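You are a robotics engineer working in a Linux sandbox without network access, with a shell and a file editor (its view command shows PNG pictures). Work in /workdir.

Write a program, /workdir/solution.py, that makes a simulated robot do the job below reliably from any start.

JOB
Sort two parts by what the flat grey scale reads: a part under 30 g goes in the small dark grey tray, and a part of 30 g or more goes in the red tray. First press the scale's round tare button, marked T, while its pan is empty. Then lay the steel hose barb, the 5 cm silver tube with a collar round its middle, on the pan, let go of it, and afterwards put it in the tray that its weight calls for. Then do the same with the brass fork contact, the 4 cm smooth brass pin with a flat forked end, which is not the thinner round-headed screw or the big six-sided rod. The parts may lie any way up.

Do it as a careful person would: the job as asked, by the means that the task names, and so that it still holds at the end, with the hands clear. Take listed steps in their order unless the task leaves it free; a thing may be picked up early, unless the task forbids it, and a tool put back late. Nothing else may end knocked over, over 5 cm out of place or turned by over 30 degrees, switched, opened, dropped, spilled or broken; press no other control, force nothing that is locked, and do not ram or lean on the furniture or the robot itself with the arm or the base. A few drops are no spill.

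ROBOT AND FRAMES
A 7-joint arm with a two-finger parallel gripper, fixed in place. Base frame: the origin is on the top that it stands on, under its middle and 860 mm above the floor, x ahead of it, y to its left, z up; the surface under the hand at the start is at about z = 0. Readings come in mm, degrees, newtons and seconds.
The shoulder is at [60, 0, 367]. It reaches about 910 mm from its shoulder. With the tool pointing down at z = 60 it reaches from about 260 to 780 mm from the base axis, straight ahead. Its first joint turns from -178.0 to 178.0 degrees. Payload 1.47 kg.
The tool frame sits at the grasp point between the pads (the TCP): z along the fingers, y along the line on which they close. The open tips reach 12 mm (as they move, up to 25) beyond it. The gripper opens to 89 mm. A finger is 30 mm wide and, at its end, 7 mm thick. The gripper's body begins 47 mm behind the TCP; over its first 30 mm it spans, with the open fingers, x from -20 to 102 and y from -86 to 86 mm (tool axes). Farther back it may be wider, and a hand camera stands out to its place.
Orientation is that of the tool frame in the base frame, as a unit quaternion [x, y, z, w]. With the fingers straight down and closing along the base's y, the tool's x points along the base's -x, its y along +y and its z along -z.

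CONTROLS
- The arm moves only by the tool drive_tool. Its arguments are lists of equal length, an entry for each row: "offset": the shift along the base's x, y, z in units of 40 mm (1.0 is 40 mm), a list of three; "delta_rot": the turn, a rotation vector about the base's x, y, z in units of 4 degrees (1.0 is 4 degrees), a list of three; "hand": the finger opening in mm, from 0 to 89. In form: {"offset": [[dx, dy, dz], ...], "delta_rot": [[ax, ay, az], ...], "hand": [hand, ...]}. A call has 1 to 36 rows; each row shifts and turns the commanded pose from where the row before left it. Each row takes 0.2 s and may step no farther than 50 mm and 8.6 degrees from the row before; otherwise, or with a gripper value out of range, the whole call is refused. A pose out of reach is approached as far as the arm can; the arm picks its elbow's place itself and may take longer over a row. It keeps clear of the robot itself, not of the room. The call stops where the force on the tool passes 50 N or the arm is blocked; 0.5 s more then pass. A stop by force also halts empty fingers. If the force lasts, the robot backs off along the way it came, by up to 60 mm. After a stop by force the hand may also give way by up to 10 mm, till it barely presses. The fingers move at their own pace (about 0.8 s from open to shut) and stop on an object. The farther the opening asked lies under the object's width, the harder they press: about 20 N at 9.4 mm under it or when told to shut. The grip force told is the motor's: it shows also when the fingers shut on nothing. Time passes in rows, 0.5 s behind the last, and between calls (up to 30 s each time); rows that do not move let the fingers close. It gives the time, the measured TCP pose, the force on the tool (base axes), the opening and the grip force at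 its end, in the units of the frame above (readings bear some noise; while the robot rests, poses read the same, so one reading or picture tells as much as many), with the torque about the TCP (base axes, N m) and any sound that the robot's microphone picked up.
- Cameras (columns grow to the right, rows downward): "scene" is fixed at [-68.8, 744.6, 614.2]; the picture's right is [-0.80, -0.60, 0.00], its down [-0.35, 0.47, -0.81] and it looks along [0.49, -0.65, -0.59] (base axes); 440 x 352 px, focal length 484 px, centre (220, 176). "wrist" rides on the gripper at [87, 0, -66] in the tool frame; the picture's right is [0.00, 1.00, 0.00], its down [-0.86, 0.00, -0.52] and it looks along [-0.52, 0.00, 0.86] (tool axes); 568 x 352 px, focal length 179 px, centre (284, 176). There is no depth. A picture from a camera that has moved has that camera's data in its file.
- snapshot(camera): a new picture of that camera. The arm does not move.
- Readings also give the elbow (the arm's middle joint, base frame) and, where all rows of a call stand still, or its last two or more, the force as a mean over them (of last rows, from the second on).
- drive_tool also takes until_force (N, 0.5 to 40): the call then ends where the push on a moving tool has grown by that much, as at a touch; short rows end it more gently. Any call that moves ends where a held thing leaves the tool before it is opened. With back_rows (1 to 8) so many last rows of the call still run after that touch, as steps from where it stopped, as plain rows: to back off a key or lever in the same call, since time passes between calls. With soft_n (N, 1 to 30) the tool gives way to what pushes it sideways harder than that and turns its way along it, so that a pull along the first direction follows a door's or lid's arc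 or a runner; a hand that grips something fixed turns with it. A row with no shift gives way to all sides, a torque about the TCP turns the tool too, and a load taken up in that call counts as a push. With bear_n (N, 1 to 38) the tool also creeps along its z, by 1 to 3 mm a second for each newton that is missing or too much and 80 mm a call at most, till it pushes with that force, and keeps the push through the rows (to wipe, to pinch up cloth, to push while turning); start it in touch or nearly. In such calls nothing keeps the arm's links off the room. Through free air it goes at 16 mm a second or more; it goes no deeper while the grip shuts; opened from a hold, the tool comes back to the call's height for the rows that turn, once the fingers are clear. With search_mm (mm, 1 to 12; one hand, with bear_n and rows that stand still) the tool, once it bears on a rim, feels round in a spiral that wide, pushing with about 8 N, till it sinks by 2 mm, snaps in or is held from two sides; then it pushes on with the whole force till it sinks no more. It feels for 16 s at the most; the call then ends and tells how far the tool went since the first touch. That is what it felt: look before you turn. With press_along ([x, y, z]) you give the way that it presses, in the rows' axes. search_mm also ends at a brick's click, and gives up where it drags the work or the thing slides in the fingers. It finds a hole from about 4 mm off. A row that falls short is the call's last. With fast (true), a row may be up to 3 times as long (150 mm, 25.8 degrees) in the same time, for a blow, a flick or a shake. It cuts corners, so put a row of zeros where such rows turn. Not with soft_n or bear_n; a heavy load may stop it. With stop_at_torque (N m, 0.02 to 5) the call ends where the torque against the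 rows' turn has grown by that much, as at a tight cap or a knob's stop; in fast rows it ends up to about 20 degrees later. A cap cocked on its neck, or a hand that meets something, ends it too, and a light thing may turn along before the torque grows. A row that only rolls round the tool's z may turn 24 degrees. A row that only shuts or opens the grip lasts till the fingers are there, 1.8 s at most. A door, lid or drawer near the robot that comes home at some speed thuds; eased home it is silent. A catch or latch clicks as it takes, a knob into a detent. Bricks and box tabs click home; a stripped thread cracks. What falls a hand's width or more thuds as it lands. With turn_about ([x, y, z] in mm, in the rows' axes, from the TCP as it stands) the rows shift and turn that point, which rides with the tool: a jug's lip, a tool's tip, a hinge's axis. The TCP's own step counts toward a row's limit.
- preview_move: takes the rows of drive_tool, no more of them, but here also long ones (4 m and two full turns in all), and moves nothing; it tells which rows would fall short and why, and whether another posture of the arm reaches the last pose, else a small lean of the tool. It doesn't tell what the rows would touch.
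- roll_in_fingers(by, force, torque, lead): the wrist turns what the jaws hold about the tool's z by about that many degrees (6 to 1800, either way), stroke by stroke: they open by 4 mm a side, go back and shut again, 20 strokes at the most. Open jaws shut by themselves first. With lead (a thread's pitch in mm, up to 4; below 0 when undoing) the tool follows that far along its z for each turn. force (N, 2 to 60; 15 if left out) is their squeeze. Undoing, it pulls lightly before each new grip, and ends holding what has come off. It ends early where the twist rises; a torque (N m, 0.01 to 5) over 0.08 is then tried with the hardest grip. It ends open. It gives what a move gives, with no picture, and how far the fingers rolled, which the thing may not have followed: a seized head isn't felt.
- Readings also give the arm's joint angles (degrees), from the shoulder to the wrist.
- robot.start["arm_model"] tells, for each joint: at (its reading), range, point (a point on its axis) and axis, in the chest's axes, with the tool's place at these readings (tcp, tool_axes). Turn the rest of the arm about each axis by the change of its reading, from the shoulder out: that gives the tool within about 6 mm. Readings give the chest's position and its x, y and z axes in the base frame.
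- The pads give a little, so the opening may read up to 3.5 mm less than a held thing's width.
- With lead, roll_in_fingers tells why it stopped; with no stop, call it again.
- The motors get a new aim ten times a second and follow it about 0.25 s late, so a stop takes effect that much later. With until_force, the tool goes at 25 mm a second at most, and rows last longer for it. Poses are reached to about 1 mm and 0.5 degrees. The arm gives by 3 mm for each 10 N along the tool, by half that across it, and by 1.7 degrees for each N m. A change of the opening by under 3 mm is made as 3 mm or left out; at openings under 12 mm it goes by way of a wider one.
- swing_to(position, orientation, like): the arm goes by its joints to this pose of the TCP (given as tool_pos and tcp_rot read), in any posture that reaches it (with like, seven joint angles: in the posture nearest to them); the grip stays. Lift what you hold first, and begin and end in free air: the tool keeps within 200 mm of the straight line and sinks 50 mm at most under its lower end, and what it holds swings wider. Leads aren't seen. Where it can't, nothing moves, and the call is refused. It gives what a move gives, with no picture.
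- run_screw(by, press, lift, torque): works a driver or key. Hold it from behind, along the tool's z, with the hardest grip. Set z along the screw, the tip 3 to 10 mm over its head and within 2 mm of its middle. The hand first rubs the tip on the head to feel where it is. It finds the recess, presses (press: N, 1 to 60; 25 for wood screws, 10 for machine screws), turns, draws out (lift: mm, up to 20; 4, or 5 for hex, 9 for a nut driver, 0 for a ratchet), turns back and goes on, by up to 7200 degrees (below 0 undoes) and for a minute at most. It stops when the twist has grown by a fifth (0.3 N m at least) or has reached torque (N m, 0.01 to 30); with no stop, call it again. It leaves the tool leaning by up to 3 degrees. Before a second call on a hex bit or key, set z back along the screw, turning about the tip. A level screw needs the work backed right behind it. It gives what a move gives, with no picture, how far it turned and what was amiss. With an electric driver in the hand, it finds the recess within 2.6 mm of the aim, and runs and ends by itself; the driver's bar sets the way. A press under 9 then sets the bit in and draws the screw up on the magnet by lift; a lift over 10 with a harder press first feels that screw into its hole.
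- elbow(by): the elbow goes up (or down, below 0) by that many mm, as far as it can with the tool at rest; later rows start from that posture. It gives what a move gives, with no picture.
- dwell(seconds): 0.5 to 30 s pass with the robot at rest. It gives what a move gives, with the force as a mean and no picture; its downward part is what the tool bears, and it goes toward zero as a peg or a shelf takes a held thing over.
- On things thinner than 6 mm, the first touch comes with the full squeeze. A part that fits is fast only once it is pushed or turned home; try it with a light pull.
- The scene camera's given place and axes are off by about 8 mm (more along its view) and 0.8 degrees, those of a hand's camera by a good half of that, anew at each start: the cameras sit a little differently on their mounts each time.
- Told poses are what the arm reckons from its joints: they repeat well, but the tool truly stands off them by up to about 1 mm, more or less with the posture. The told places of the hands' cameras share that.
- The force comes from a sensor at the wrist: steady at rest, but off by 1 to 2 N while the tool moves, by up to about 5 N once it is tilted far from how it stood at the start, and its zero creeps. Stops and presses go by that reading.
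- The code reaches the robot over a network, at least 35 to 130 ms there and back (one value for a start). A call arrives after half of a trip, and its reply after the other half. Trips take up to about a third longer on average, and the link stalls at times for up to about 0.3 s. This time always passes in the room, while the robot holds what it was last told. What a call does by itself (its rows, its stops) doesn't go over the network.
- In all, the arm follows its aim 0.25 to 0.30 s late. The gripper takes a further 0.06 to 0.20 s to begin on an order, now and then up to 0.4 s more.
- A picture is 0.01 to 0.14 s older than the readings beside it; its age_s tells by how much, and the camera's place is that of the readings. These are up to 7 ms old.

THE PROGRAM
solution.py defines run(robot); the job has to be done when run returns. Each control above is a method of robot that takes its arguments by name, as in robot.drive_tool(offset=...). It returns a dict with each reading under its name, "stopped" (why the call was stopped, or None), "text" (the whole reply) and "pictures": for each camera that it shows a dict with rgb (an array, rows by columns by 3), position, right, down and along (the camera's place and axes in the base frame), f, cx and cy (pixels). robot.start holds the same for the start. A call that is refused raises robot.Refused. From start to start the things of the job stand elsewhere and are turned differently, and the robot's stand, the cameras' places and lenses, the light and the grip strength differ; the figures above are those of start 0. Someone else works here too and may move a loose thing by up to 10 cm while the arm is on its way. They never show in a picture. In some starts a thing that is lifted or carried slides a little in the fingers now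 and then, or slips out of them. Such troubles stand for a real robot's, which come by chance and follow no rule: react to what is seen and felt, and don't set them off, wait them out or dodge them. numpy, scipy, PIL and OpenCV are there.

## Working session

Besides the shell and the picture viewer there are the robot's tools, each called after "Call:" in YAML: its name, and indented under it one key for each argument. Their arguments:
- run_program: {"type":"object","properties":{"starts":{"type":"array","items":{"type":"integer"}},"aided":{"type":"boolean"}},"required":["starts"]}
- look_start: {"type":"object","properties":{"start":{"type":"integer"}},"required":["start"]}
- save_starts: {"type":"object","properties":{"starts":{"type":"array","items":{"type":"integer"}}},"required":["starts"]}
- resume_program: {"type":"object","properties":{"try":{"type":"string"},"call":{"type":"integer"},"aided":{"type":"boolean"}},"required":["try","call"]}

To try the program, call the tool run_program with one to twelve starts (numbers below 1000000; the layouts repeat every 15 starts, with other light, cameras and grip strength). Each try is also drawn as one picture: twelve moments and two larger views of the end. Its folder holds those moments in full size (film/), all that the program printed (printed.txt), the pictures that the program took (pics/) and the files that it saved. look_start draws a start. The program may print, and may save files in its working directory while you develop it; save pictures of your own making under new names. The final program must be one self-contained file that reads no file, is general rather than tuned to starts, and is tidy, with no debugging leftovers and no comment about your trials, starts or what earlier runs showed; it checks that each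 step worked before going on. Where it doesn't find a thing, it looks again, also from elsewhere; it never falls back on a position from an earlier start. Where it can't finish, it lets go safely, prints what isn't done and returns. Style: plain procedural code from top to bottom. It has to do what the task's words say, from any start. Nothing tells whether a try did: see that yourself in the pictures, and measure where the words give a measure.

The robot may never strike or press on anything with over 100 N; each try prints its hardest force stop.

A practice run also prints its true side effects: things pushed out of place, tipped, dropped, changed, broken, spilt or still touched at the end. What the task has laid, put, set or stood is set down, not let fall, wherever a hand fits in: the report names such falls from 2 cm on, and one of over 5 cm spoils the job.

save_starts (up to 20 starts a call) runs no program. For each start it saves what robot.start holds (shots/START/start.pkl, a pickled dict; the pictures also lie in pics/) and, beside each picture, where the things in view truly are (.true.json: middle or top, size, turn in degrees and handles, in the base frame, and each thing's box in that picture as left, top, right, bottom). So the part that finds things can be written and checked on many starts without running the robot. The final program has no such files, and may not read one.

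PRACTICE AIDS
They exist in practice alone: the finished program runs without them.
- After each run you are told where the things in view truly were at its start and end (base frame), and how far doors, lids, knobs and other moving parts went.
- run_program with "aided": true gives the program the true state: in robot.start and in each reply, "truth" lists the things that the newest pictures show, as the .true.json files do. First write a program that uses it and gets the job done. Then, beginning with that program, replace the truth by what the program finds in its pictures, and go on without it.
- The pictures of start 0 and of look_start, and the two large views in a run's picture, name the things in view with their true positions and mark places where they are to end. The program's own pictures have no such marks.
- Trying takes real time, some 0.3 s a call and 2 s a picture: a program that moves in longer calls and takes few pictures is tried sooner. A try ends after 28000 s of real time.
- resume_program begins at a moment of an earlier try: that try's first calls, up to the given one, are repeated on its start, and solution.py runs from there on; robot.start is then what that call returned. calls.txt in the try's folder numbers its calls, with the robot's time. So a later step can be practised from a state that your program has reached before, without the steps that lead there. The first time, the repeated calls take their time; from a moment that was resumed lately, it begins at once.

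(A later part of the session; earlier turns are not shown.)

Call:
run_program:
  starts: [165,166,167,168,169,170,171,172,173,174,175,176]

```text
start 165: the program ran to its end; ended at 252 s after 175 calls; force stops 0; side effects: none; picture: runs/036_start165/film.png
truly, at the start (base frame, mm): parts scale tare button middle [310.0, 446.0, 19.0], slid to -0.0 (shut 0.0, open 2.0); steel hose barb middle [322.0, 251.0, 9.0], turned -135.0 degrees; parts scale pan top [423.0, 412.0, 18.0], turned -135.0 degrees; count tray top [384.0, 67.0, 4.0], turned -98.0 degrees; brass fork contact middle [587.0, 361.0, 6.0], turned -135.0 degrees; reject tray top [561.0, 249.0, 4.0], turned 123.0 degrees; vice jaw middle [148.0, 347.0, 70.0], slid to 0.0 (shut 0.0, open 80.0); vice screw bar middle [95.0, 400.0, 46.0], turned to 0.0 degrees (shut 0.0, open 200.0); parts scale middle [410.0, 424.0, 9.0], turned -135.0 degrees
truly, at the end (base frame, mm): parts scale tare button middle [310.0, 446.0, 19.0], slid to -0.0 (shut 0.0, open 2.0); steel hose barb middle [387.0, 76.0, 13.0], turned 31.0 degrees; parts scale pan top [423.0, 412.0, 18.0], turned -135.0 degrees; count tray top [384.0, 67.0, 4.0], turned -98.0 degrees; brass fork contact middle [566.0, 239.0, 10.0], turned -128.0 degrees; reject tray top [561.0, 249.0, 4.0], turned 123.0 degrees; power switch of the dryer middle [532.0, 97.0, 150.0], turned to 9.0 degrees (shut 9.0, open -9.0); parts scale middle [410.0, 424.0, 9.0], turned -135.0 degrees; threaded nickel sleeve middle [528.0, 263.0, 12.0], turned 143.0 degrees; vice jaw middle [148.0, 347.0, 70.0], slid to 0.0 (shut 0.0, open 80.0); heat dial of the dryer middle [427.0, 1.0, 155.0], turned to -90.0 degrees (shut -90.0, open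 90.0); red tray for rejects middle [561.0, 249.0, 11.0], turned 123.0 degrees; grey counting tray middle [384.0, 67.0, 9.0], turned -98.0 degrees; start key of the dryer middle [386.0, -54.0, 152.0], slid to -0.0 (shut 0.0, open 2.0); vice screw bar middle [95.0, 400.0, 46.0], turned to 0.0 degrees (shut 0.0, open 200.0); drawer of the parts dryer middle [479.0, -6.0, 59.0], slid to 0.0 (shut 0.0, open 160.0)
truly, parts that move: parts scale tare button slides from 0 (shut) to 2 (open) mm: -0 at the start, -0 to 1.4 on the way, -0 at the end; vice jaw slides from 0 (shut) to 80 (open) mm: 0 at the start, 0 to 0 on the way, 0 at the end; vice screw bar turns from 0 (shut) to 200 (open) degrees: 0 at the start, 0 to 0 on the way, 0 at the end; power switch of the dryer turns from 9 (shut) to -9 (open) degrees: 9 at the start, 9 to 9 on the way, 9 at the end; heat dial of the dryer turns from -90 (shut) to 90 (open) degrees: -90 at the start, -90 to -90 on the way, -90 at the end; start key of the dryer slides from 0 (shut) to 2 (open) mm: -0 at the start, -0 to -0 on the way, -0 at the end; drawer of the parts dryer slides from 0 (shut) to 160 (open) mm: 0 at the start, 0 to 0 on the way, 0 at the end; zero key of the tester slides from 0 (shut) to 2 (open) mm: -0 at the start, -0 to -0 on the way, -0 at the end
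The hose barb weighs 25 g.
The hose barb lies in the grey tray.
The fork contact weighs 36 g.
The fork contact lies in the red tray.

start 166: the program ran to its end; ended at 269 s after 174 calls; force stops 0; side effects: none; picture: runs/036_start166/film.png
truly, at the start (base frame, mm): parts scale tare button middle [310.0, 446.0, 19.0], slid to -0.0 (shut 0.0, open 2.0); steel hose barb middle [322.0, 251.0, 9.0], turned -135.0 degrees; parts scale pan top [423.0, 412.0, 18.0], turned -135.0 degrees; count tray top [358.0, 132.0, 4.0], turned -37.0 degrees; brass fork contact middle [587.0, 361.0, 6.0], turned -135.0 degrees; reject tray top [638.0, 141.0, 4.0], turned -38.0 degrees; heat dial of the dryer middle [427.0, 1.0, 155.0], turned to -90.0 degrees (shut -90.0, open 90.0); power switch of the dryer middle [532.0, 97.0, 150.0], turned to 9.0 degrees (shut 9.0, open -9.0); start key of the dryer middle [386.0, -54.0, 152.0], slid to -0.0 (shut 0.0, open 2.0); grey counting tray middle [358.0, 132.0, 9.0], turned -37.0 degrees; drawer of the parts dryer middle [479.0, -6.0, 59.0], slid to 0.0 (shut 0.0, open 160.0); parts dryer middle [540.0, -66.0, 103.0], turned -135.0 degrees; vice jaw middle [148.0, 347.0, 70.0], slid to 0.0 (shut 0.0, open 80.0); red tray for rejects middle [638.0, 141.0, 11.0], turned -38.0 degrees; parts scale middle [410.0, 424.0, 9.0], turned -135.0 degrees; threaded nickel sleeve middle [674.0, 138.0, 12.0], turned -18.0 degrees
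truly, at the end (base frame, mm): parts scale tare button middle [310.0, 446.0, 19.0], slid to -0.0 (shut 0.0, open 2.0); steel hose barb middle [359.0, 133.0, 13.0], turned -37.0 degrees; parts scale pan top [423.0, 412.0, 18.0], turned -135.0 degrees; count tray top [358.0, 132.0, 4.0], turned -37.0 degrees; brass fork contact middle [628.0, 134.0, 10.0], turned -127.0 degrees; reject tray top [638.0, 141.0, 4.0], turned -38.0 degrees; power switch of the dryer middle [532.0, 97.0, 150.0], turned to 9.0 degrees (shut 9.0, open -9.0); heat dial of the dryer middle [427.0, 1.0, 155.0], turned to -90.0 degrees (shut -90.0, open 90.0); parts scale middle [410.0, 424.0, 9.0], turned -135.0 degrees; grey counting tray middle [358.0, 132.0, 9.0], turned -37.0 degrees; vice jaw middle [148.0, 347.0, 70.0], slid to 0.0 (shut 0.0, open 80.0); start key of the dryer middle [386.0, -54.0, 152.0], slid to -0.0 (shut 0.0, open 2.0); drawer of the parts dryer middle [479.0, -6.0, 59.0], slid to 0.0 (shut 0.0, open 160.0); red tray for rejects middle [638.0, 141.0, 11.0], turned -38.0 degrees; pen middle [684.0, 342.0, 5.0], turned -131.0 degrees; parts dryer middle [540.0, -66.0, 103.0], turned -135.0 degrees
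truly, parts that move: parts scale tare button slides from 0 (shut) to 2 (open) mm: -0 at the start, -0 to 1.4 on the way, -0 at the end; heat dial of the dryer turns from -90 (shut) to 90 (open) degrees: -90 at the start, -90 to -90 on the way, -90 at the end; power switch of the dryer turns from 9 (shut) to -9 (open) degrees: 9 at the start, 9 to 9 on the way, 9 at the end; start key of the dryer slides from 0 (shut) to 2 (open) mm: -0 at the start, -0 to -0 on the way, -0 at the end; drawer of the parts dryer slides from 0 (shut) to 160 (open) mm: 0 at the start, 0 to 0 on the way, 0 at the end; vice jaw slides from 0 (shut) to 80 (open) mm: 0 at the start, 0 to 0 on the way, 0 at the end; ram of the tester slides from 0 (shut) to 76 (open) mm: -0 at the start, -0 to -0 on the way, -0 at the end; vice screw bar turns from 0 (shut) to 200 (open) degrees: 0 at the start, 0 to 0 on the way, 0 at the end
The hose barb weighs 25 g.
The hose barb lies in the grey tray.
The fork contact weighs 36 g.
The fork contact lies in the red tray.

start 167: the program ran to its end; ended at 237 s after 169 calls; force stops 0; side effects: none; picture: runs/036_start167/film.png
truly, at the start (base frame, mm): parts scale tare button middle [310.0, 446.0, 19.0], slid to -0.0 (shut 0.0, open 2.0); steel hose barb middle [322.0, 251.0, 9.0], turned -135.0 degrees; parts scale pan top [423.0, 412.0, 18.0], turned -135.0 degrees; count tray top [309.0, 91.0, 4.0], turned 133.0 degrees; brass fork contact middle [587.0, 361.0, 6.0], turned -135.0 degrees; reject tray top [501.0, 252.0, 4.0], turned -54.0 degrees; heat dial of the dryer middle [427.0, 1.0, 155.0], turned to -90.0 degrees (shut -90.0, open 90.0); power switch of the dryer middle [532.0, 97.0, 150.0], turned to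 9.0 degrees (shut 9.0, open -9.0); start key of the dryer middle [386.0, -54.0, 152.0], slid to -0.0 (shut 0.0, open 2.0); parts dryer middle [540.0, -66.0, 103.0], turned -135.0 degrees; drawer of the parts dryer middle [479.0, -6.0, 59.0], slid to 0.0 (shut 0.0, open 160.0); bottom third small parts cabinet drawer middle [619.0, -178.0, 419.0], slid to 0.0 (shut 0.0, open 125.0); bottom right small parts cabinet drawer middle [550.0, -247.0, 419.0], slid to 0.0 (shut 0.0, open 125.0); grey counting tray middle [309.0, 91.0, 9.0], turned 133.0 degrees; threaded nickel sleeve middle [534.0, 240.0, 12.0], turned -34.0 degrees; red tray for rejects middle [501.0, 252.0, 11.0], turned -54.0 degrees
truly, at the end (base frame, mm): parts scale tare button middle [310.0, 446.0, 19.0], slid to -0.0 (shut 0.0, open 2.0); steel hose barb middle [311.0, 89.0, 13.0], turned -46.0 degrees; parts scale pan top [423.0, 412.0, 18.0], turned -135.0 degrees; count tray top [309.0, 91.0, 4.0], turned 133.0 degrees; brass fork contact middle [494.0, 253.0, 10.0], turned -160.0 degrees; reject tray top [500.0, 252.0, 4.0], turned -54.0 degrees; power switch of the dryer middle [532.0, 97.0, 150.0], turned to 9.0 degrees (shut 9.0, open -9.0); parts scale middle [410.0, 424.0, 9.0], turned -135.0 degrees; red tray for rejects middle [500.0, 252.0, 11.0], turned -54.0 degrees; threaded nickel sleeve middle [534.0, 239.0, 12.0], turned -34.0 degrees; vice jaw middle [148.0, 347.0, 70.0], slid to 0.0 (shut 0.0, open 80.0); heat dial of the dryer middle [427.0, 1.0, 155.0], turned to -90.0 degrees (shut -90.0, open 90.0); grey counting tray middle [309.0, 91.0, 9.0], turned 133.0 degrees; start key of the dryer middle [386.0, -54.0, 152.0], slid to -0.0 (shut 0.0, open 2.0); vice screw bar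 middle [95.0, 400.0, 46.0], turned to 0.0 degrees (shut 0.0, open 200.0); zero key of the tester middle [770.0, 228.0, 217.0], slid to -0.0 (shut 0.0, open 2.0)
truly, parts that move: parts scale tare button slides from 0 (shut) to 2 (open) mm: -0 at the start, -0 to 1.4 on the way, -0 at the end; heat dial of the dryer turns from -90 (shut) to 90 (open) degrees: -90 at the start, -90 to -90 on the way, -90 at the end; power switch of the dryer turns from 9 (shut) to -9 (open) degrees: 9 at the start, 9 to 9 on the way, 9 at the end; start key of the dryer slides from 0 (shut) to 2 (open) mm: -0 at the start, -0 to -0 on the way, -0 at the end; drawer of the parts dryer slides from 0 (shut) to 160 (open) mm: 0 at the start, 0 to 0 on the way, 0 at the end; bottom third small parts cabinet drawer slides from 0 (shut) to 125 (open) mm: 0 at the start, 0 to 0 on the way, 0 at the end; bottom right small parts cabinet drawer slides from 0 (shut) to 125 (open) mm: 0 at the start, 0 to 0 on the way, 0 at the end; zero key of the tester slides from 0 (shut) to 2 (open) mm: -0 at the start, -0 to -0 on the way, -0 at the end
The hose barb weighs 25 g.
The hose barb lies in the grey tray.
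The fork contact weighs 36 g.
The fork contact lies in the red tray.

start 168: the program ran to its end; ended at 246 s after 166 calls; force stops 0; side effects: none; picture: runs/036_start168/film.png
truly, at the start (base frame, mm): parts scale tare button middle [346.0, 482.0, 19.0], slid to -0.0 (shut 0.0, open 2.0); steel hose barb middle [357.0, 286.0, 9.0], turned -135.0 degrees; parts scale pan top [458.0, 447.0, 18.0], turned -135.0 degrees; count tray top [618.0, 205.0, 4.0], turned 135.0 degrees; brass fork contact middle [622.0, 396.0, 6.0], turned -135.0 degrees; reject tray top [429.0, 197.0, 4.0], turned -24.0 degrees; vice jaw middle [183.0, 382.0, 70.0], slid to 0.0 (shut 0.0, open 80.0); vice screw bar middle [131.0, 435.0, 46.0], turned to 0.0 degrees (shut 0.0, open 200.0); parts scale middle [445.0, 460.0, 9.0], turned -135.0 degrees; red tray for rejects middle [429.0, 197.0, 11.0], turned -24.0 degrees; threaded nickel sleeve middle [465.0, 203.0, 12.0], turned -4.0 degrees; heat dial of the dryer middle [462.0, 37.0, 155.0], turned to -90.0 degrees (shut -90.0, open 90.0); start key of the dryer middle [422.0, -19.0, 152.0], slid to -0.0 (shut 0.0, open 2.0)
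truly, at the end (base frame, mm): parts scale tare button middle [346.0, 482.0, 19.0], slid to -0.0 (shut 0.0, open 2.0); steel hose barb middle [615.0, 212.0, 13.0], turned -138.0 degrees; parts scale pan top [458.0, 447.0, 18.0], turned -135.0 degrees; count tray top [618.0, 205.0, 4.0], turned 135.0 degrees; brass fork contact middle [423.0, 199.0, 10.0], turned -145.0 degrees; reject tray top [429.0, 197.0, 4.0], turned -24.0 degrees; power switch of the dryer middle [567.0, 133.0, 150.0], turned to 9.0 degrees (shut 9.0, open -9.0); vice jaw middle [183.0, 382.0, 70.0], slid to 0.0 (shut 0.0, open 80.0); red tray for rejects middle [429.0, 197.0, 11.0], turned -24.0 degrees; threaded nickel sleeve middle [465.0, 203.0, 12.0], turned -4.0 degrees; parts scale middle [445.0, 460.0, 9.0], turned -135.0 degrees; heat dial of the dryer middle [462.0, 37.0, 155.0], turned to -90.0 degrees (shut -90.0, open 90.0); vice screw bar middle [131.0, 435.0, 46.0], turned to 0.0 degrees (shut 0.0, open 200.0); start key of the dryer middle [422.0, -19.0, 152.0], slid to -0.0 (shut 0.0, open 2.0); grey counting tray middle [618.0, 205.0, 9.0], turned 135.0 degrees; drawer of the parts dryer middle [515.0, 30.0, 59.0], slid to 0.0 (shut 0.0, open 160.0)
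truly, parts that move: parts scale tare button slides from 0 (shut) to 2 (open) mm: -0 at the start, -0 to 1.4 on the way, -0 at the end; vice jaw slides from 0 (shut) to 80 (open) mm: 0 at the start, 0 to 0 on the way, 0 at the end; vice screw bar turns from 0 (shut) to 200 (open) degrees: 0 at the start, 0 to 0 on the way, 0 at the end; heat dial of the dryer turns from -90 (shut) to 90 (open) degrees: -90 at the start, -90 to -90 on the way, -90 at the end; start key of the dryer slides from 0 (shut) to 2 (open) mm: -0 at the start, -0 to -0 on the way, -0 at the end; power switch of the dryer turns from 9 (shut) to -9 (open) degrees: 9 at the start, 9 to 9 on the way, 9 at the end; drawer of the parts dryer slides from 0 (shut) to 160 (open) mm: 0 at the start, 0 to 0 on the way, 0 at the end; zero key of the tester slides from 0 (shut) to 2 (open) mm: -0 at the start, -0 to -0 on the way, -0 at the end
The hose barb weighs 25 g.
The hose barb lies in the grey tray.
The fork contact weighs 36 g.
The fork contact lies in the red tray.

start 169: the program ran to its end; ended at 236 s after 167 calls; force stops 0; side effects: none; picture: runs/036_start169/film.png
truly, at the start (base frame, mm): parts scale tare button middle [310.0, 446.0, 19.0], slid to -0.0 (shut 0.0, open 2.0); steel hose barb middle [322.0, 251.0, 9.0], turned -135.0 degrees; parts scale pan top [423.0, 412.0, 18.0], turned -135.0 degrees; count tray top [383.0, 84.0, 4.0], turned -172.0 degrees; brass fork contact middle [587.0, 361.0, 6.0], turned -135.0 degrees; reject tray top [622.0, 191.0, 4.0], turned -116.0 degrees; heat dial of the dryer middle [427.0, 1.0, 155.0], turned to -90.0 degrees (shut -90.0, open 90.0); power switch of the dryer middle [532.0, 97.0, 150.0], turned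 to 9.0 degrees (shut 9.0, open -9.0); vice jaw middle [148.0, 347.0, 70.0], slid to 0.0 (shut 0.0, open 80.0); grey counting tray middle [383.0, 84.0, 9.0], turned -172.0 degrees; start key of the dryer middle [386.0, -54.0, 152.0], slid to -0.0 (shut 0.0, open 2.0); drawer of the parts dryer middle [479.0, -6.0, 59.0], slid to 0.0 (shut 0.0, open 160.0); parts scale middle [410.0, 424.0, 9.0], turned -135.0 degrees; parts dryer middle [540.0, -66.0, 103.0], turned -135.0 degrees; red tray for rejects middle [622.0, 191.0, 11.0], turned -116.0 degrees
truly, at the end (base frame, mm): parts scale tare button middle [310.0, 446.0, 19.0], slid to -0.0 (shut 0.0, open 2.0); steel hose barb middle [381.0, 81.0, 13.0], turned -53.0 degrees; parts scale pan top [423.0, 412.0, 18.0], turned -135.0 degrees; count tray top [383.0, 84.0, 4.0], turned -172.0 degrees; brass fork contact middle [630.0, 198.0, 10.0], turned 120.0 degrees; reject tray top [622.0, 191.0, 4.0], turned -116.0 degrees; power switch of the dryer middle [532.0, 97.0, 150.0], turned to 9.0 degrees (shut 9.0, open -9.0); parts scale middle [410.0, 424.0, 9.0], turned -135.0 degrees; heat dial of the dryer middle [427.0, 1.0, 155.0], turned to -90.0 degrees (shut -90.0, open 90.0); vice jaw middle [148.0, 347.0, 70.0], slid to 0.0 (shut 0.0, open 80.0); grey counting tray middle [383.0, 84.0, 9.0], turned -172.0 degrees; start key of the dryer middle [386.0, -54.0, 152.0], slid to -0.0 (shut 0.0, open 2.0); red tray for rejects middle [622.0, 191.0, 11.0], turned -116.0 degrees; zero key of the tester middle [770.0, 228.0, 217.0], slid to -0.0 (shut 0.0, open 2.0); threaded nickel sleeve middle [627.0, 155.0, 12.0], turned -96.0 degrees; drawer of the parts dryer middle [479.0, -6.0, 59.0], slid to 0.0 (shut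 0.0, open 160.0)
truly, parts that move: parts scale tare button slides from 0 (shut) to 2 (open) mm: -0 at the start, -0 to 1.5 on the way, -0 at the end; heat dial of the dryer turns from -90 (shut) to 90 (open) degrees: -90 at the start, -90 to -90 on the way, -90 at the end; power switch of the dryer turns from 9 (shut) to -9 (open) degrees: 9 at the start, 9 to 9 on the way, 9 at the end; vice jaw slides from 0 (shut) to 80 (open) mm: 0 at the start, 0 to 0 on the way, 0 at the end; start key of the dryer slides from 0 (shut) to 2 (open) mm: -0 at the start, -0 to -0 on the way, -0 at the end; drawer of the parts dryer slides from 0 (shut) to 160 (open) mm: 0 at the start, 0 to 0 on the way, 0 at the end; lever of the compression tester turns from 0 (shut) to 110 (open) degrees: -0 at the start, -0 to -0 on the way, -0 at the end; zero key of the tester slides from 0 (shut) to 2 (open) mm: -0 at the start, -0 to -0 on the way, -0 at the end
The hose barb weighs 25 g.
The hose barb lies in the grey tray.
The fork contact weighs 36 g.
The fork contact lies in the red tray.

start 170: the program ran to its end; ended at 226 s after 165 calls; force stops 0; side effects: none; picture: runs/036_start170/film.png
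truly, at the start (base frame, mm): parts scale tare button middle [310.0, 446.0, 19.0], slid to -0.0 (shut 0.0, open 2.0); steel hose barb middle [322.0, 251.0, 9.0], turned -135.0 degrees; parts scale pan top [423.0, 412.0, 18.0], turned -135.0 degrees; count tray top [436.0, 128.0, 4.0], turned -159.0 degrees; brass fork contact middle [587.0, 361.0, 6.0], turned -135.0 degrees; reject tray top [597.0, 204.0, 4.0], turned -103.0 degrees; heat dial of the dryer middle [427.0, 1.0, 155.0], turned to -90.0 degrees (shut -90.0, open 90.0); start key of the dryer middle [386.0, -54.0, 152.0], slid to -0.0 (shut 0.0, open 2.0); power switch of the dryer middle [532.0, 97.0, 150.0], turned to 9.0 degrees (shut 9.0, open -9.0); parts dryer middle [540.0, -66.0, 103.0], turned -135.0 degrees; drawer of the parts dryer middle [479.0, -6.0, 59.0], slid to 0.0 (shut 0.0, open 160.0); bottom third small parts cabinet drawer middle [619.0, -178.0, 419.0], slid to 0.0 (shut 0.0, open 125.0); bottom second small parts cabinet drawer middle [688.0, -110.0, 419.0], slid to 0.0 (shut 0.0, open 125.0); bottom right small parts cabinet drawer middle [550.0, -247.0, 419.0], slid to 0.0 (shut 0.0, open 125.0); third third small parts cabinet drawer middle [619.0, -178.0, 492.0], slid to 0.0 (shut 0.0, open 125.0); grey counting tray middle [436.0, 128.0, 9.0], turned -159.0 degrees
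truly, at the end (base frame, mm): parts scale tare button middle [310.0, 446.0, 19.0], slid to -0.0 (shut 0.0, open 2.0); steel hose barb middle [442.0, 130.0, 13.0], turned -4.0 degrees; parts scale pan top [423.0, 412.0, 18.0], turned -135.0 degrees; count tray top [436.0, 128.0, 4.0], turned -159.0 degrees; brass fork contact middle [603.0, 205.0, 10.0], turned -83.0 degrees; reject tray top [597.0, 204.0, 4.0], turned -103.0 degrees; power switch of the dryer middle [532.0, 97.0, 150.0], turned to 9.0 degrees (shut 9.0, open -9.0); parts scale middle [410.0, 424.0, 9.0], turned -135.0 degrees; heat dial of the dryer middle [427.0, 1.0, 155.0], turned to -90.0 degrees (shut -90.0, open 90.0); grey counting tray middle [436.0, 128.0, 9.0], turned -159.0 degrees; vice jaw middle [148.0, 347.0, 70.0], slid to 0.0 (shut 0.0, open 80.0); red tray for rejects middle [597.0, 204.0, 11.0], turned -103.0 degrees; threaded nickel sleeve middle [610.0, 171.0, 12.0], turned -83.0 degrees; start key of the dryer middle [386.0, -54.0, 152.0], slid to -0.0 (shut 0.0, open 2.0); zero key of the tester middle [770.0, 228.0, 217.0], slid to -0.0 (shut 0.0, open 2.0); drawer of the parts dryer middle [479.0, -6.0, 59.0], slid to 0.0 (shut 0.0, open 160.0)
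truly, parts that move: parts scale tare button slides from 0 (shut) to 2 (open) mm: -0 at the start, -0 to 1.4 on the way, -0 at the end; heat dial of the dryer turns from -90 (shut) to 90 (open) degrees: -90 at the start, -90 to -90 on the way, -90 at the end; start key of the dryer slides from 0 (shut) to 2 (open) mm: -0 at the start, -0 to -0 on the way, -0 at the end; power switch of the dryer turns from 9 (shut) to -9 (open) degrees: 9 at the start, 9 to 9 on the way, 9 at the end; drawer of the parts dryer slides from 0 (shut) to 160 (open) mm: 0 at the start, 0 to 0 on the way, 0 at the end; bottom third small parts cabinet drawer slides from 0 (shut) to 125 (open) mm: 0 at the start, 0 to 0 on the way, 0 at the end; bottom second small parts cabinet drawer slides from 0 (shut) to 125 (open) mm: 0 at the start, 0 to 0 on the way, 0 at the end; bottom right small parts cabinet drawer slides from 0 (shut) to 125 (open) mm: 0 at the start, 0 to 0 on the way, 0 at the end
The hose barb weighs 25 g.
The hose barb lies in the grey tray.
The fork contact weighs 36 g.
The fork contact lies in the red tray.

start 171: the program ran to its end; ended at 282 s after 185 calls; force stops 0; side effects: none; picture: runs/036_start171/film.png
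truly, at the start (base frame, mm): parts scale tare button middle [275.0, 411.0, 19.0], slid to -0.0 (shut 0.0, open 2.0); steel hose barb middle [286.0, 215.0, 9.0], turned -135.0 degrees; parts scale pan top [387.0, 376.0, 18.0], turned -135.0 degrees; count tray top [325.0, 105.0, 4.0], turned -22.0 degrees; brass fork contact middle [551.0, 325.0, 6.0], turned -135.0 degrees; reject tray top [673.0, 65.0, 4.0], turned -63.0 degrees; vice jaw middle [113.0, 311.0, 70.0], slid to 0.0 (shut 0.0, open 80.0); vice screw bar middle [60.0, 364.0, 46.0], turned to 0.0 degrees (shut 0.0, open 200.0); parts scale middle [375.0, 389.0, 9.0], turned -135.0 degrees; grey counting tray middle [325.0, 105.0, 9.0], turned -22.0 degrees; power switch of the dryer middle [497.0, 62.0, 150.0], turned to 9.0 degrees (shut 9.0, open -9.0); heat dial of the dryer middle [392.0, -34.0, 155.0], turned to -90.0 degrees (shut -90.0, open 90.0); start key of the dryer middle [351.0, -89.0, 152.0], slid to -0.0 (shut 0.0, open 2.0)
truly, at the end (base frame, mm): parts scale tare button middle [275.0, 411.0, 19.0], slid to -0.0 (shut 0.0, open 2.0); steel hose barb middle [321.0, 108.0, 13.0], turned -23.0 degrees; parts scale pan top [387.0, 376.0, 18.0], turned -135.0 degrees; count tray top [325.0, 106.0, 4.0], turned -22.0 degrees; brass fork contact middle [667.0, 55.0, 10.0], turned 124.0 degrees; reject tray top [673.0, 65.0, 4.0], turned -63.0 degrees; power switch of the dryer middle [497.0, 62.0, 150.0], turned to 9.0 degrees (shut 9.0, open -9.0); zero key of the tester middle [735.0, 193.0, 217.0], slid to -0.0 (shut 0.0, open 2.0); heat dial of the dryer middle [392.0, -34.0, 155.0], turned to -90.0 degrees (shut -90.0, open 90.0); parts scale middle [375.0, 389.0, 9.0], turned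 -135.0 degrees; grey counting tray middle [325.0, 106.0, 9.0], turned -22.0 degrees; ram of the tester middle [774.0, 159.0, 238.0], slid to -0.0 (shut 0.0, open 76.0); pen middle [648.0, 306.0, 5.0], turned -131.0 degrees; drawer of the parts dryer middle [444.0, -41.0, 59.0], slid to 0.0 (shut 0.0, open 160.0); start key of the dryer middle [351.0, -89.0, 152.0], slid to -0.0 (shut 0.0, open 2.0); lever of the compression tester middle [784.0, 74.0, 335.0], turned to -0.0 degrees (shut 0.0, open 110.0)
truly, parts that move: parts scale tare button slides from 0 (shut) to 2 (open) mm: -0 at the start, -0 to 1.4 on the way, -0 at the end; vice jaw slides from 0 (shut) to 80 (open) mm: 0 at the start, 0 to 0 on the way, 0 at the end; vice screw bar turns from 0 (shut) to 200 (open) degrees: 0 at the start, 0 to 0 on the way, 0 at the end; power switch of the dryer turns from 9 (shut) to -9 (open) degrees: 9 at the start, 9 to 9 on the way, 9 at the end; heat dial of the dryer turns from -90 (shut) to 90 (open) degrees: -90 at the start, -90 to -90 on the way, -90 at the end; start key of the dryer slides from 0 (shut) to 2 (open) mm: -0 at the start, -0 to -0 on the way, -0 at the end; bottom second small parts cabinet drawer slides from 0 (shut) to 125 (open) mm: 0 at the start, 0 to 0 on the way, 0 at the end; bottom third small parts cabinet drawer slides from 0 (shut) to 125 (open) mm: 0 at the start, 0 to 0 on the way, 0 at the end
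The hose barb weighs 25 g.
The hose barb lies in the grey tray.
Trying again: the fingers did not close on the fork contact.
The fork contact weighs 36 g.
The fork contact lies in the red tray.

start 172: the program ran to its end; ended at 245 s after 172 calls; force stops 0; side effects: none; picture: runs/036_start172/film.png
truly, at the start (base frame, mm): parts scale tare button middle [275.0, 411.0, 19.0], slid to -0.0 (shut 0.0, open 2.0); steel hose barb middle [286.0, 215.0, 9.0], turned -135.0 degrees; parts scale pan top [387.0, 376.0, 18.0], turned -135.0 degrees; count tray top [334.0, 138.0, 4.0], turned 92.0 degrees; brass fork contact middle [551.0, 325.0, 6.0], turned -135.0 degrees; reject tray top [495.0, 191.0, 4.0], turned -176.0 degrees; power switch of the dryer middle [497.0, 62.0, 150.0], turned to 9.0 degrees (shut 9.0, open -9.0); red tray for rejects middle [495.0, 191.0, 11.0], turned -176.0 degrees; threaded nickel sleeve middle [466.0, 169.0, 12.0], turned -156.0 degrees; zero key of the tester middle [735.0, 193.0, 217.0], slid to -0.0 (shut 0.0, open 2.0); parts scale middle [375.0, 389.0, 9.0], turned -135.0 degrees; heat dial of the dryer middle [392.0, -34.0, 155.0], turned to -90.0 degrees (shut -90.0, open 90.0); ram of the tester middle [774.0, 159.0, 238.0], slid to -0.0 (shut 0.0, open 76.0); grey counting tray middle [334.0, 138.0, 9.0], turned 92.0 degrees; pen middle [648.0, 306.0, 5.0], turned -131.0 degrees; batch card middle [694.0, 253.0, 0.0], turned -131.0 degrees
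truly, at the end (base frame, mm): parts scale tare button middle [275.0, 411.0, 19.0], slid to -0.0 (shut 0.0, open 2.0); steel hose barb middle [337.0, 133.0, 13.0], turned -88.0 degrees; parts scale pan top [387.0, 376.0, 18.0], turned -135.0 degrees; count tray top [335.0, 138.0, 4.0], turned 92.0 degrees; brass fork contact middle [514.0, 191.0, 10.0], turned -78.0 degrees; reject tray top [495.0, 191.0, 4.0], turned -176.0 degrees; power switch of the dryer middle [497.0, 62.0, 150.0], turned to 9.0 degrees (shut 9.0, open -9.0); parts scale middle [375.0, 389.0, 9.0], turned -135.0 degrees; threaded nickel sleeve middle [466.0, 169.0, 12.0], turned -156.0 degrees; red tray for rejects middle [495.0, 191.0, 11.0], turned -176.0 degrees; grey counting tray middle [335.0, 138.0, 9.0], turned 92.0 degrees; zero key of the tester middle [735.0, 193.0, 217.0], slid to -0.0 (shut 0.0, open 2.0); heat dial of the dryer middle [392.0, -34.0, 155.0], turned to -90.0 degrees (shut -90.0, open 90.0); vice jaw middle [113.0, 311.0, 70.0], slid to 0.0 (shut 0.0, open 80.0); pen middle [648.0, 306.0, 5.0], turned -131.0 degrees; ram of the tester middle [774.0, 159.0, 238.0], slid to -0.0 (shut 0.0, open 76.0)
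truly, parts that move: parts scale tare button slides from 0 (shut) to 2 (open) mm: -0 at the start, -0 to 1.4 on the way, -0 at the end; power switch of the dryer turns from 9 (shut) to -9 (open) degrees: 9 at the start, 9 to 9 on the way, 9 at the end; zero key of the tester slides from 0 (shut) to 2 (open) mm: -0 at the start, -0 to -0 on the way, -0 at the end; heat dial of the dryer turns from -90 (shut) to 90 (open) degrees: -90 at the start, -90 to -90 on the way, -90 at the end; ram of the tester slides from 0 (shut) to 76 (open) mm: -0 at the start, -0 to -0 on the way, -0 at the end; lever of the compression tester turns from 0 (shut) to 110 (open) degrees: -0 at the start, -0 to -0 on the way, -0 at the end; start key of the dryer slides from 0 (shut) to 2 (open) mm: -0 at the start, -0 to -0 on the way, -0 at the end; drawer of the parts dryer slides from 0 (shut) to 160 (open) mm: 0 at the start, 0 to 0 on the way, 0 at the end
The hose barb weighs 25 g.
The hose barb lies in the grey tray.
The fork contact weighs 36 g.
The fork contact lies in the red tray.

start 173: the program ran to its end; ended at 257 s after 187 calls; force stops 0; side effects: none; picture: runs/036_start173/film.png
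truly, at the start (base frame, mm): parts scale tare button middle [346.0, 482.0, 19.0], slid to -0.0 (shut 0.0, open 2.0); steel hose barb middle [357.0, 286.0, 9.0], turned -135.0 degrees; parts scale pan top [458.0, 447.0, 18.0], turned -135.0 degrees; count tray top [454.0, 161.0, 4.0], turned 66.0 degrees; brass fork contact middle [622.0, 396.0, 6.0], turned -135.0 degrees; reject tray top [618.0, 229.0, 4.0], turned 148.0 degrees; vice jaw middle [183.0, 382.0, 70.0], slid to 0.0 (shut 0.0, open 80.0); vice screw bar middle [131.0, 435.0, 46.0], turned to 0.0 degrees (shut 0.0, open 200.0); parts scale middle [445.0, 460.0, 9.0], turned -135.0 degrees; grey counting tray middle [454.0, 161.0, 9.0], turned 66.0 degrees; heat dial of the dryer middle [462.0, 37.0, 155.0], turned to -90.0 degrees (shut -90.0, open 90.0); power switch of the dryer middle [567.0, 133.0, 150.0], turned to 9.0 degrees (shut 9.0, open -9.0)
truly, at the end (base frame, mm): parts scale tare button middle [346.0, 482.0, 19.0], slid to -0.0 (shut 0.0, open 2.0); steel hose barb middle [455.0, 161.0, 13.0], turned -115.0 degrees; parts scale pan top [458.0, 447.0, 18.0], turned -135.0 degrees; count tray top [454.0, 161.0, 4.0], turned 66.0 degrees; reject tray top [618.0, 229.0, 4.0], turned 148.0 degrees; power switch of the dryer middle [567.0, 133.0, 150.0], turned to 9.0 degrees (shut 9.0, open -9.0); heat dial of the dryer middle [462.0, 37.0, 155.0], turned to -90.0 degrees (shut -90.0, open 90.0); vice jaw middle [183.0, 382.0, 70.0], slid to 0.0 (shut 0.0, open 80.0); parts scale middle [445.0, 460.0, 9.0], turned -135.0 degrees; grey counting tray middle [454.0, 161.0, 9.0], turned 66.0 degrees; threaded nickel sleeve middle [582.0, 228.0, 12.0], turned 168.0 degrees; start key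 of the dryer middle [422.0, -19.0, 152.0], slid to -0.0 (shut 0.0, open 2.0); red tray for rejects middle [618.0, 229.0, 11.0], turned 148.0 degrees; drawer of the parts dryer middle [515.0, 30.0, 59.0], slid to 0.0 (shut 0.0, open 160.0); vice screw bar middle [131.0, 435.0, 46.0], turned to 0.0 degrees (shut 0.0, open 200.0); parts dryer middle [576.0, -31.0, 103.0], turned -135.0 degrees
truly, parts that move: parts scale tare button slides from 0 (shut) to 2 (open) mm: -0 at the start, -0 to 1.3 on the way, -0 at the end; vice jaw slides from 0 (shut) to 80 (open) mm: 0 at the start, 0 to 0 on the way, 0 at the end; vice screw bar turns from 0 (shut) to 200 (open) degrees: 0 at the start, 0 to 0 on the way, 0 at the end; heat dial of the dryer turns from -90 (shut) to 90 (open) degrees: -90 at the start, -90 to -90 on the way, -90 at the end; power switch of the dryer turns from 9 (shut) to -9 (open) degrees: 9 at the start, 9 to 9 on the way, 9 at the end; start key of the dryer slides from 0 (shut) to 2 (open) mm: -0 at the start, -0 to -0 on the way, -0 at the end; drawer of the parts dryer slides from 0 (shut) to 160 (open) mm: 0 at the start, 0 to 0 on the way, 0 at the end; ram of the tester slides from 0 (shut) to 76 (open) mm: -0 at the start, -0 to -0 on the way, -0 at the end
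The hose barb weighs 25 g.
The hose barb lies in the grey tray.
Trying again: the fingers did not close on the fork contact.
Stopped: the fork contact was not found. Not done: weigh and sort the fork contact.

start 174: the program ran to its end; ended at 237 s after 165 calls; force stops 0; side effects: none; picture: runs/036_start174/film.png
truly, at the start (base frame, mm): parts scale tare button middle [275.0, 411.0, 19.0], slid to -0.0 (shut 0.0, open 2.0); steel hose barb middle [286.0, 215.0, 9.0], turned -135.0 degrees; parts scale pan top [387.0, 376.0, 18.0], turned -135.0 degrees; count tray top [329.0, 40.0, 4.0], turned 42.0 degrees; brass fork contact middle [551.0, 325.0, 6.0], turned -135.0 degrees; reject tray top [523.0, 180.0, 4.0], turned 33.0 degrees; heat dial of the dryer middle [392.0, -34.0, 155.0], turned to -90.0 degrees (shut -90.0, open 90.0); power switch of the dryer middle [497.0, 62.0, 150.0], turned to 9.0 degrees (shut 9.0, open -9.0); start key of the dryer middle [351.0, -89.0, 152.0], slid to -0.0 (shut 0.0, open 2.0); parts dryer middle [505.0, -102.0, 103.0], turned -135.0 degrees; drawer of the parts dryer middle [444.0, -41.0, 59.0], slid to 0.0 (shut 0.0, open 160.0); bottom right small parts cabinet drawer middle [515.0, -282.0, 419.0], slid to 0.0 (shut 0.0, open 125.0); grey counting tray middle [329.0, 40.0, 9.0], turned 42.0 degrees; lever of the compression tester middle [784.0, 74.0, 335.0], turned to -0.0 degrees (shut 0.0, open 110.0); red tray for rejects middle [523.0, 180.0, 11.0], turned 33.0 degrees; zero key of the tester middle [735.0, 193.0, 217.0], slid to -0.0 (shut 0.0, open 2.0)
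truly, at the end (base frame, mm): parts scale tare button middle [275.0, 411.0, 19.0], slid to -0.0 (shut 0.0, open 2.0); steel hose barb middle [323.0, 35.0, 13.0], turned -48.0 degrees; parts scale pan top [387.0, 376.0, 18.0], turned -135.0 degrees; count tray top [329.0, 40.0, 4.0], turned 42.0 degrees; brass fork contact middle [518.0, 177.0, 10.0], turned -149.0 degrees; reject tray top [523.0, 180.0, 4.0], turned 33.0 degrees; power switch of the dryer middle [497.0, 62.0, 150.0], turned to 9.0 degrees (shut 9.0, open -9.0); parts scale middle [375.0, 389.0, 9.0], turned -135.0 degrees; threaded nickel sleeve middle [538.0, 213.0, 12.0], turned 53.0 degrees; red tray for rejects middle [523.0, 180.0, 11.0], turned 33.0 degrees; zero key of the tester middle [735.0, 193.0, 217.0], slid to -0.0 (shut 0.0, open 2.0); heat dial of the dryer middle [392.0, -34.0, 155.0], turned to -90.0 degrees (shut -90.0, open 90.0); vice jaw middle [113.0, 311.0, 70.0], slid to 0.0 (shut 0.0, open 80.0); pen middle [648.0, 306.0, 5.0], turned -131.0 degrees; grey counting tray middle [329.0, 40.0, 9.0], turned 42.0 degrees; ram of the tester middle [774.0, 159.0, 238.0], slid to -0.0 (shut 0.0, open 76.0)
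truly, parts that move: parts scale tare button slides from 0 (shut) to 2 (open) mm: -0 at the start, -0 to 1.4 on the way, -0 at the end; heat dial of the dryer turns from -90 (shut) to 90 (open) degrees: -90 at the start, -90 to -90 on the way, -90 at the end; power switch of the dryer turns from 9 (shut) to -9 (open) degrees: 9 at the start, 9 to 9 on the way, 9 at the end; start key of the dryer slides from 0 (shut) to 2 (open) mm: -0 at the start, -0 to -0 on the way, -0 at the end; drawer of the parts dryer slides from 0 (shut) to 160 (open) mm: 0 at the start, 0 to 0 on the way, 0 at the end; bottom right small parts cabinet drawer slides from 0 (shut) to 125 (open) mm: 0 at the start, 0 to 0 on the way, 0 at the end; lever of the compression tester turns from 0 (shut) to 110 (open) degrees: -0 at the start, -0 to -0 on the way, -0 at the end; zero key of the tester slides from 0 (shut) to 2 (open) mm: -0 at the start, -0 to -0 on the way, -0 at the end
The hose barb weighs 25 g.
The hose barb lies in the grey tray.
The fork contact weighs 36 g.
The fork contact lies in the red tray.

start 175: the program ran to its end; ended at 277 s after 188 calls; force stops 0; side effects: none; picture: runs/036_start175/film.png
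truly, at the start (base frame, mm): parts scale tare button middle [275.0, 411.0, 19.0], slid to -0.0 (shut 0.0, open 2.0); steel hose barb middle [286.0, 215.0, 9.0], turned -135.0 degrees; parts scale pan top [387.0, 376.0, 18.0], turned -135.0 degrees; count tray top [348.0, 164.0, 4.0], turned -21.0 degrees; brass fork contact middle [551.0, 325.0, 6.0], turned -135.0 degrees; reject tray top [556.0, 168.0, 4.0], turned 104.0 degrees; vice jaw middle [113.0, 311.0, 70.0], slid to 0.0 (shut 0.0, open 80.0); vice screw bar middle [60.0, 364.0, 46.0], turned to 0.0 degrees (shut 0.0, open 200.0); parts scale middle [375.0, 389.0, 9.0], turned -135.0 degrees; grey counting tray middle [348.0, 164.0, 9.0], turned -21.0 degrees
truly, at the end (base frame, mm): parts scale tare button middle [275.0, 411.0, 19.0], slid to -0.0 (shut 0.0, open 2.0); steel hose barb middle [351.0, 162.0, 13.0], turned -123.0 degrees; parts scale pan top [387.0, 376.0, 18.0], turned -135.0 degrees; count tray top [348.0, 164.0, 4.0], turned -21.0 degrees; brass fork contact middle [564.0, 157.0, 10.0], turned -145.0 degrees; reject tray top [556.0, 168.0, 4.0], turned 104.0 degrees; power switch of the dryer middle [497.0, 62.0, 150.0], turned to 9.0 degrees (shut 9.0, open -9.0); parts scale middle [375.0, 389.0, 9.0], turned -135.0 degrees; grey counting tray middle [348.0, 164.0, 9.0], turned -21.0 degrees; threaded nickel sleeve middle [529.0, 193.0, 12.0], turned 124.0 degrees; red tray for rejects middle [556.0, 168.0, 11.0], turned 104.0 degrees; heat dial of the dryer middle [392.0, -34.0, 155.0], turned to -90.0 degrees (shut -90.0, open 90.0); vice jaw middle [113.0, 311.0, 70.0], slid to 0.0 (shut 0.0, open 80.0); pen middle [648.0, 306.0, 5.0], turned -131.0 degrees; ram of the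 tester middle [774.0, 159.0, 238.0], slid to -0.0 (shut 0.0, open 76.0); start key of the dryer middle [351.0, -89.0, 152.0], slid to -0.0 (shut 0.0, open 2.0)
truly, parts that move: parts scale tare button slides from 0 (shut) to 2 (open) mm: -0 at the start, -0 to 1.4 on the way, -0 at the end; vice jaw slides from 0 (shut) to 80 (open) mm: 0 at the start, 0 to 0 on the way, 0 at the end; vice screw bar turns from 0 (shut) to 200 (open) degrees: 0 at the start, 0 to 0 on the way, 0 at the end; heat dial of the dryer turns from -90 (shut) to 90 (open) degrees: -90 at the start, -90 to -90 on the way, -90 at the end; power switch of the dryer turns from 9 (shut) to -9 (open) degrees: 9 at the start, 9 to 9 on the way, 9 at the end; ram of the tester slides from 0 (shut) to 76 (open) mm: -0 at the start, -0 to -0 on the way, -0 at the end; start key of the dryer slides from 0 (shut) to 2 (open) mm: -0 at the start, -0 to -0 on the way, -0 at the end; drawer of the parts dryer slides from 0 (shut) to 160 (open) mm: 0 at the start, 0 to 0 on the way, 0 at the end
The hose barb weighs 25 g.
Trying again: the grey tray doesn't show where it was.
The hose barb lies in the grey tray.
The fork contact weighs 36 g.
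The fork contact lies in the red tray.

start 176: the program ran to its end; ended at 304 s after 216 calls; force stops 0; side effects: none; picture: runs/036_start176/film.png
truly, at the start (base frame, mm): parts scale tare button middle [310.0, 446.0, 19.0], slid to -0.0 (shut 0.0, open 2.0); steel hose barb middle [322.0, 251.0, 9.0], turned -135.0 degrees; parts scale pan top [423.0, 412.0, 18.0], turned -135.0 degrees; count tray top [468.0, 214.0, 4.0], turned -45.0 degrees; brass fork contact middle [587.0, 361.0, 6.0], turned -135.0 degrees; reject tray top [610.0, 183.0, 4.0], turned -136.0 degrees; vice jaw middle [148.0, 347.0, 70.0], slid to 0.0 (shut 0.0, open 80.0); vice screw bar middle [95.0, 400.0, 46.0], turned to 0.0 degrees (shut 0.0, open 200.0); parts scale middle [410.0, 424.0, 9.0], turned -135.0 degrees
truly, at the end (base frame, mm): parts scale tare button middle [310.0, 446.0, 19.0], slid to -0.0 (shut 0.0, open 2.0); steel hose barb middle [465.0, 216.0, 13.0], turned -48.0 degrees; parts scale pan top [423.0, 412.0, 18.0], turned -135.0 degrees; count tray top [468.0, 214.0, 4.0], turned -45.0 degrees; brass fork contact middle [616.0, 185.0, 10.0], turned -103.0 degrees; reject tray top [610.0, 183.0, 4.0], turned -136.0 degrees; power switch of the dryer middle [532.0, 97.0, 150.0], turned to 9.0 degrees (shut 9.0, open -9.0); grey counting tray middle [468.0, 214.0, 9.0], turned -45.0 degrees; parts scale middle [410.0, 424.0, 9.0], turned -135.0 degrees; heat dial of the dryer middle [427.0, 1.0, 155.0], turned to -90.0 degrees (shut -90.0, open 90.0); vice jaw middle [148.0, 347.0, 70.0], slid to 0.0 (shut 0.0, open 80.0); red tray for rejects middle [610.0, 183.0, 11.0], turned -136.0 degrees; start key of the dryer middle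 [386.0, -54.0, 152.0], slid to -0.0 (shut 0.0, open 2.0); threaded nickel sleeve middle [603.0, 148.0, 12.0], turned -116.0 degrees; drawer of the parts dryer middle [479.0, -6.0, 59.0], slid to 0.0 (shut 0.0, open 160.0); pen middle [684.0, 342.0, 5.0], turned -131.0 degrees
truly, parts that move: parts scale tare button slides from 0 (shut) to 2 (open) mm: -0 at the start, -0 to 1.4 on the way, -0 at the end; vice jaw slides from 0 (shut) to 80 (open) mm: 0 at the start, 0 to 0 on the way, 0 at the end; vice screw bar turns from 0 (shut) to 200 (open) degrees: 0 at the start, 0 to 0 on the way, 0 at the end; power switch of the dryer turns from 9 (shut) to -9 (open) degrees: 9 at the start, 9 to 9 on the way, 9 at the end; heat dial of the dryer turns from -90 (shut) to 90 (open) degrees: -90 at the start, -90 to -90 on the way, -90 at the end; start key of the dryer slides from 0 (shut) to 2 (open) mm: -0 at the start, -0 to -0 on the way, -0 at the end; drawer of the parts dryer slides from 0 (shut) to 160 (open) mm: 0 at the start, 0 to 0 on the way, 0 at the end; zero key of the tester slides from 0 (shut) to 2 (open) mm: -0 at the start, -0 to -0 on the way, -0 at the end
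Trying again: the hose barb slipped out of the fingers.
The hose barb weighs 25 g.
The hose barb lies in the grey tray.
The fork contact weighs 36 g.
Trying again: the red tray doesn't show where it was.
The fork contact lies in the red tray.
```

```bash
cd /workdir && cp solution.py my/final_c.py && ls runs/036_start173 runs/036_start173/pics | head -120 && sed -n 1,400p runs/036_start173/calls.txt | cut -c1-220 | sed -n 105,190p
```

```text
runs/036_start173:
calls.txt
film
film.png
pics
printed.txt
solution.py

runs/036_start173/pics:
000_scene.json
000_scene.png
000_wrist.json
000_wrist.png
005_wrist.json
005_wrist.png
008_wrist.json
008_wrist.png
012_wrist.json
012_wrist.png
015_wrist.json
015_wrist.png
019_wrist.json
019_wrist.png
022_wrist.json
022_wrist.png
026_wrist.json
026_wrist.png
029_wrist.json
029_wrist.png
033_wrist.json
033_wrist.png
036_wrist.json
036_wrist.png
040_wrist.json
040_wrist.png
043_wrist.json
043_wrist.png
047_wrist.json
047_wrist.png
055_wrist.json
055_wrist.png
066_wrist.json
066_wrist.png
070_wrist.json
070_wrist.png
075_wrist.json
075_wrist.png
080_wrist.json
080_wrist.png
089_wrist.json
089_wrist.png
099_wrist.json
099_wrist.png
103_wrist.json
103_wrist.png
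107_wrist.json
107_wrist.png
112_wrist.json
112_wrist.png
120_wrist.json
120_wrist.png
124_wrist.json
124_wrist.png
133_wrist.json
133_wrist.png
137_wrist.json
137_wrist.png
141_wrist.json
141_wrist.png
151_wrist.json
151_wrist.png
155_wrist.json
155_wrist.png
161_wrist.json
161_wrist.png
164_wrist.json
164_wrist.png
167_wrist.json
167_wrist.png
170_wrist.json
170_wrist.png
174_wrist.json
174_wrist.png
177_wrist.json
177_wrist.png
180_wrist.json
180_wrist.png
183_wrist.json
183_wrist.png
187_wrist.json
187_wrist.png
190_wrist.json
190_wrist.png
193_wrist.json
193_wrist.png
196_wrist.json
196_wrist.png
202_wrist.json
202_wrist.png
205_wrist.json
205_wrist.png
208_wrist.json
208_wrist.png
211_wrist.json
211_wrist.png
216_wrist.json
216_wrist.png
105 149.5 s drive_tool
106 151.3 s drive_tool
107 152.4 s drive_tool
108 155.3 s drive_tool
109 156.4 s dwell
110 156.5 s snapshot
111 159.7 s drive_tool
112 160.8 s dwell
113 160.9 s snapshot
114 162.5 s drive_tool
115 163.5 s drive_tool
116 164.6 s dwell
117 164.7 s snapshot
118 165.7 s drive_tool
119 170.2 s drive_tool
120 171.6 s drive_tool
121 173.0 s drive_tool
122 174.1 s drive_tool
123 175.4 s drive_tool
124 176.5 s drive_tool
125 177.6 s dwell
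126 177.7 s snapshot
127 179.7 s drive_tool
128 180.8 s dwell
129 180.9 s snapshot
130 183.7 s drive_tool
131 185.4 s drive_tool
132 188.7 s swing_to
133 189.8 s dwell
134 189.8 s snapshot
135 190.9 s drive_tool
136 192.0 s dwell
137 192.1 s snapshot
138 193.1 s drive_tool
139 194.2 s dwell
140 194.3 s snapshot
141 196.9 s swing_to
142 198.0 s dwell
143 198.1 s snapshot
144 199.1 s drive_tool
145 200.2 s dwell
146 200.3 s snapshot
147 201.3 s drive_tool
148 202.4 s dwell
149 202.5 s snapshot
150 205.7 s swing_to
151 206.8 s dwell
152 206.9 s snapshot
153 208.1 s drive_tool
154 209.2 s dwell
155 209.3 s snapshot
156 210.3 s drive_tool
157 211.4 s dwell
158 211.5 s snapshot
159 213.4 s swing_to
160 214.5 s dwell
161 214.6 s snapshot
162 215.6 s drive_tool
163 216.7 s dwell
164 216.8 s snapshot
165 217.9 s drive_tool
166 218.9 s dwell
167 219.1 s snapshot
168 222.1 s swing_to
169 231.9 s drive_tool
170 234.4 s drive_tool
171 235.5 s dwell
172 235.6 s snapshot
173 237.4 s drive_tool
174 238.4 s dwell
175 238.5 s snapshot
176 240.1 s drive_tool
177 241.2 s dwell
178 241.3 s snapshot
179 242.8 s drive_tool
180 243.9 s dwell
181 244.0 s snapshot
182 248.3 s drive_tool
183 249.6 s drive_tool
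184 250.7 s dwell
185 250.8 s snapshot
186 255.1 s drive_tool
187 256.5 s drive_tool
```

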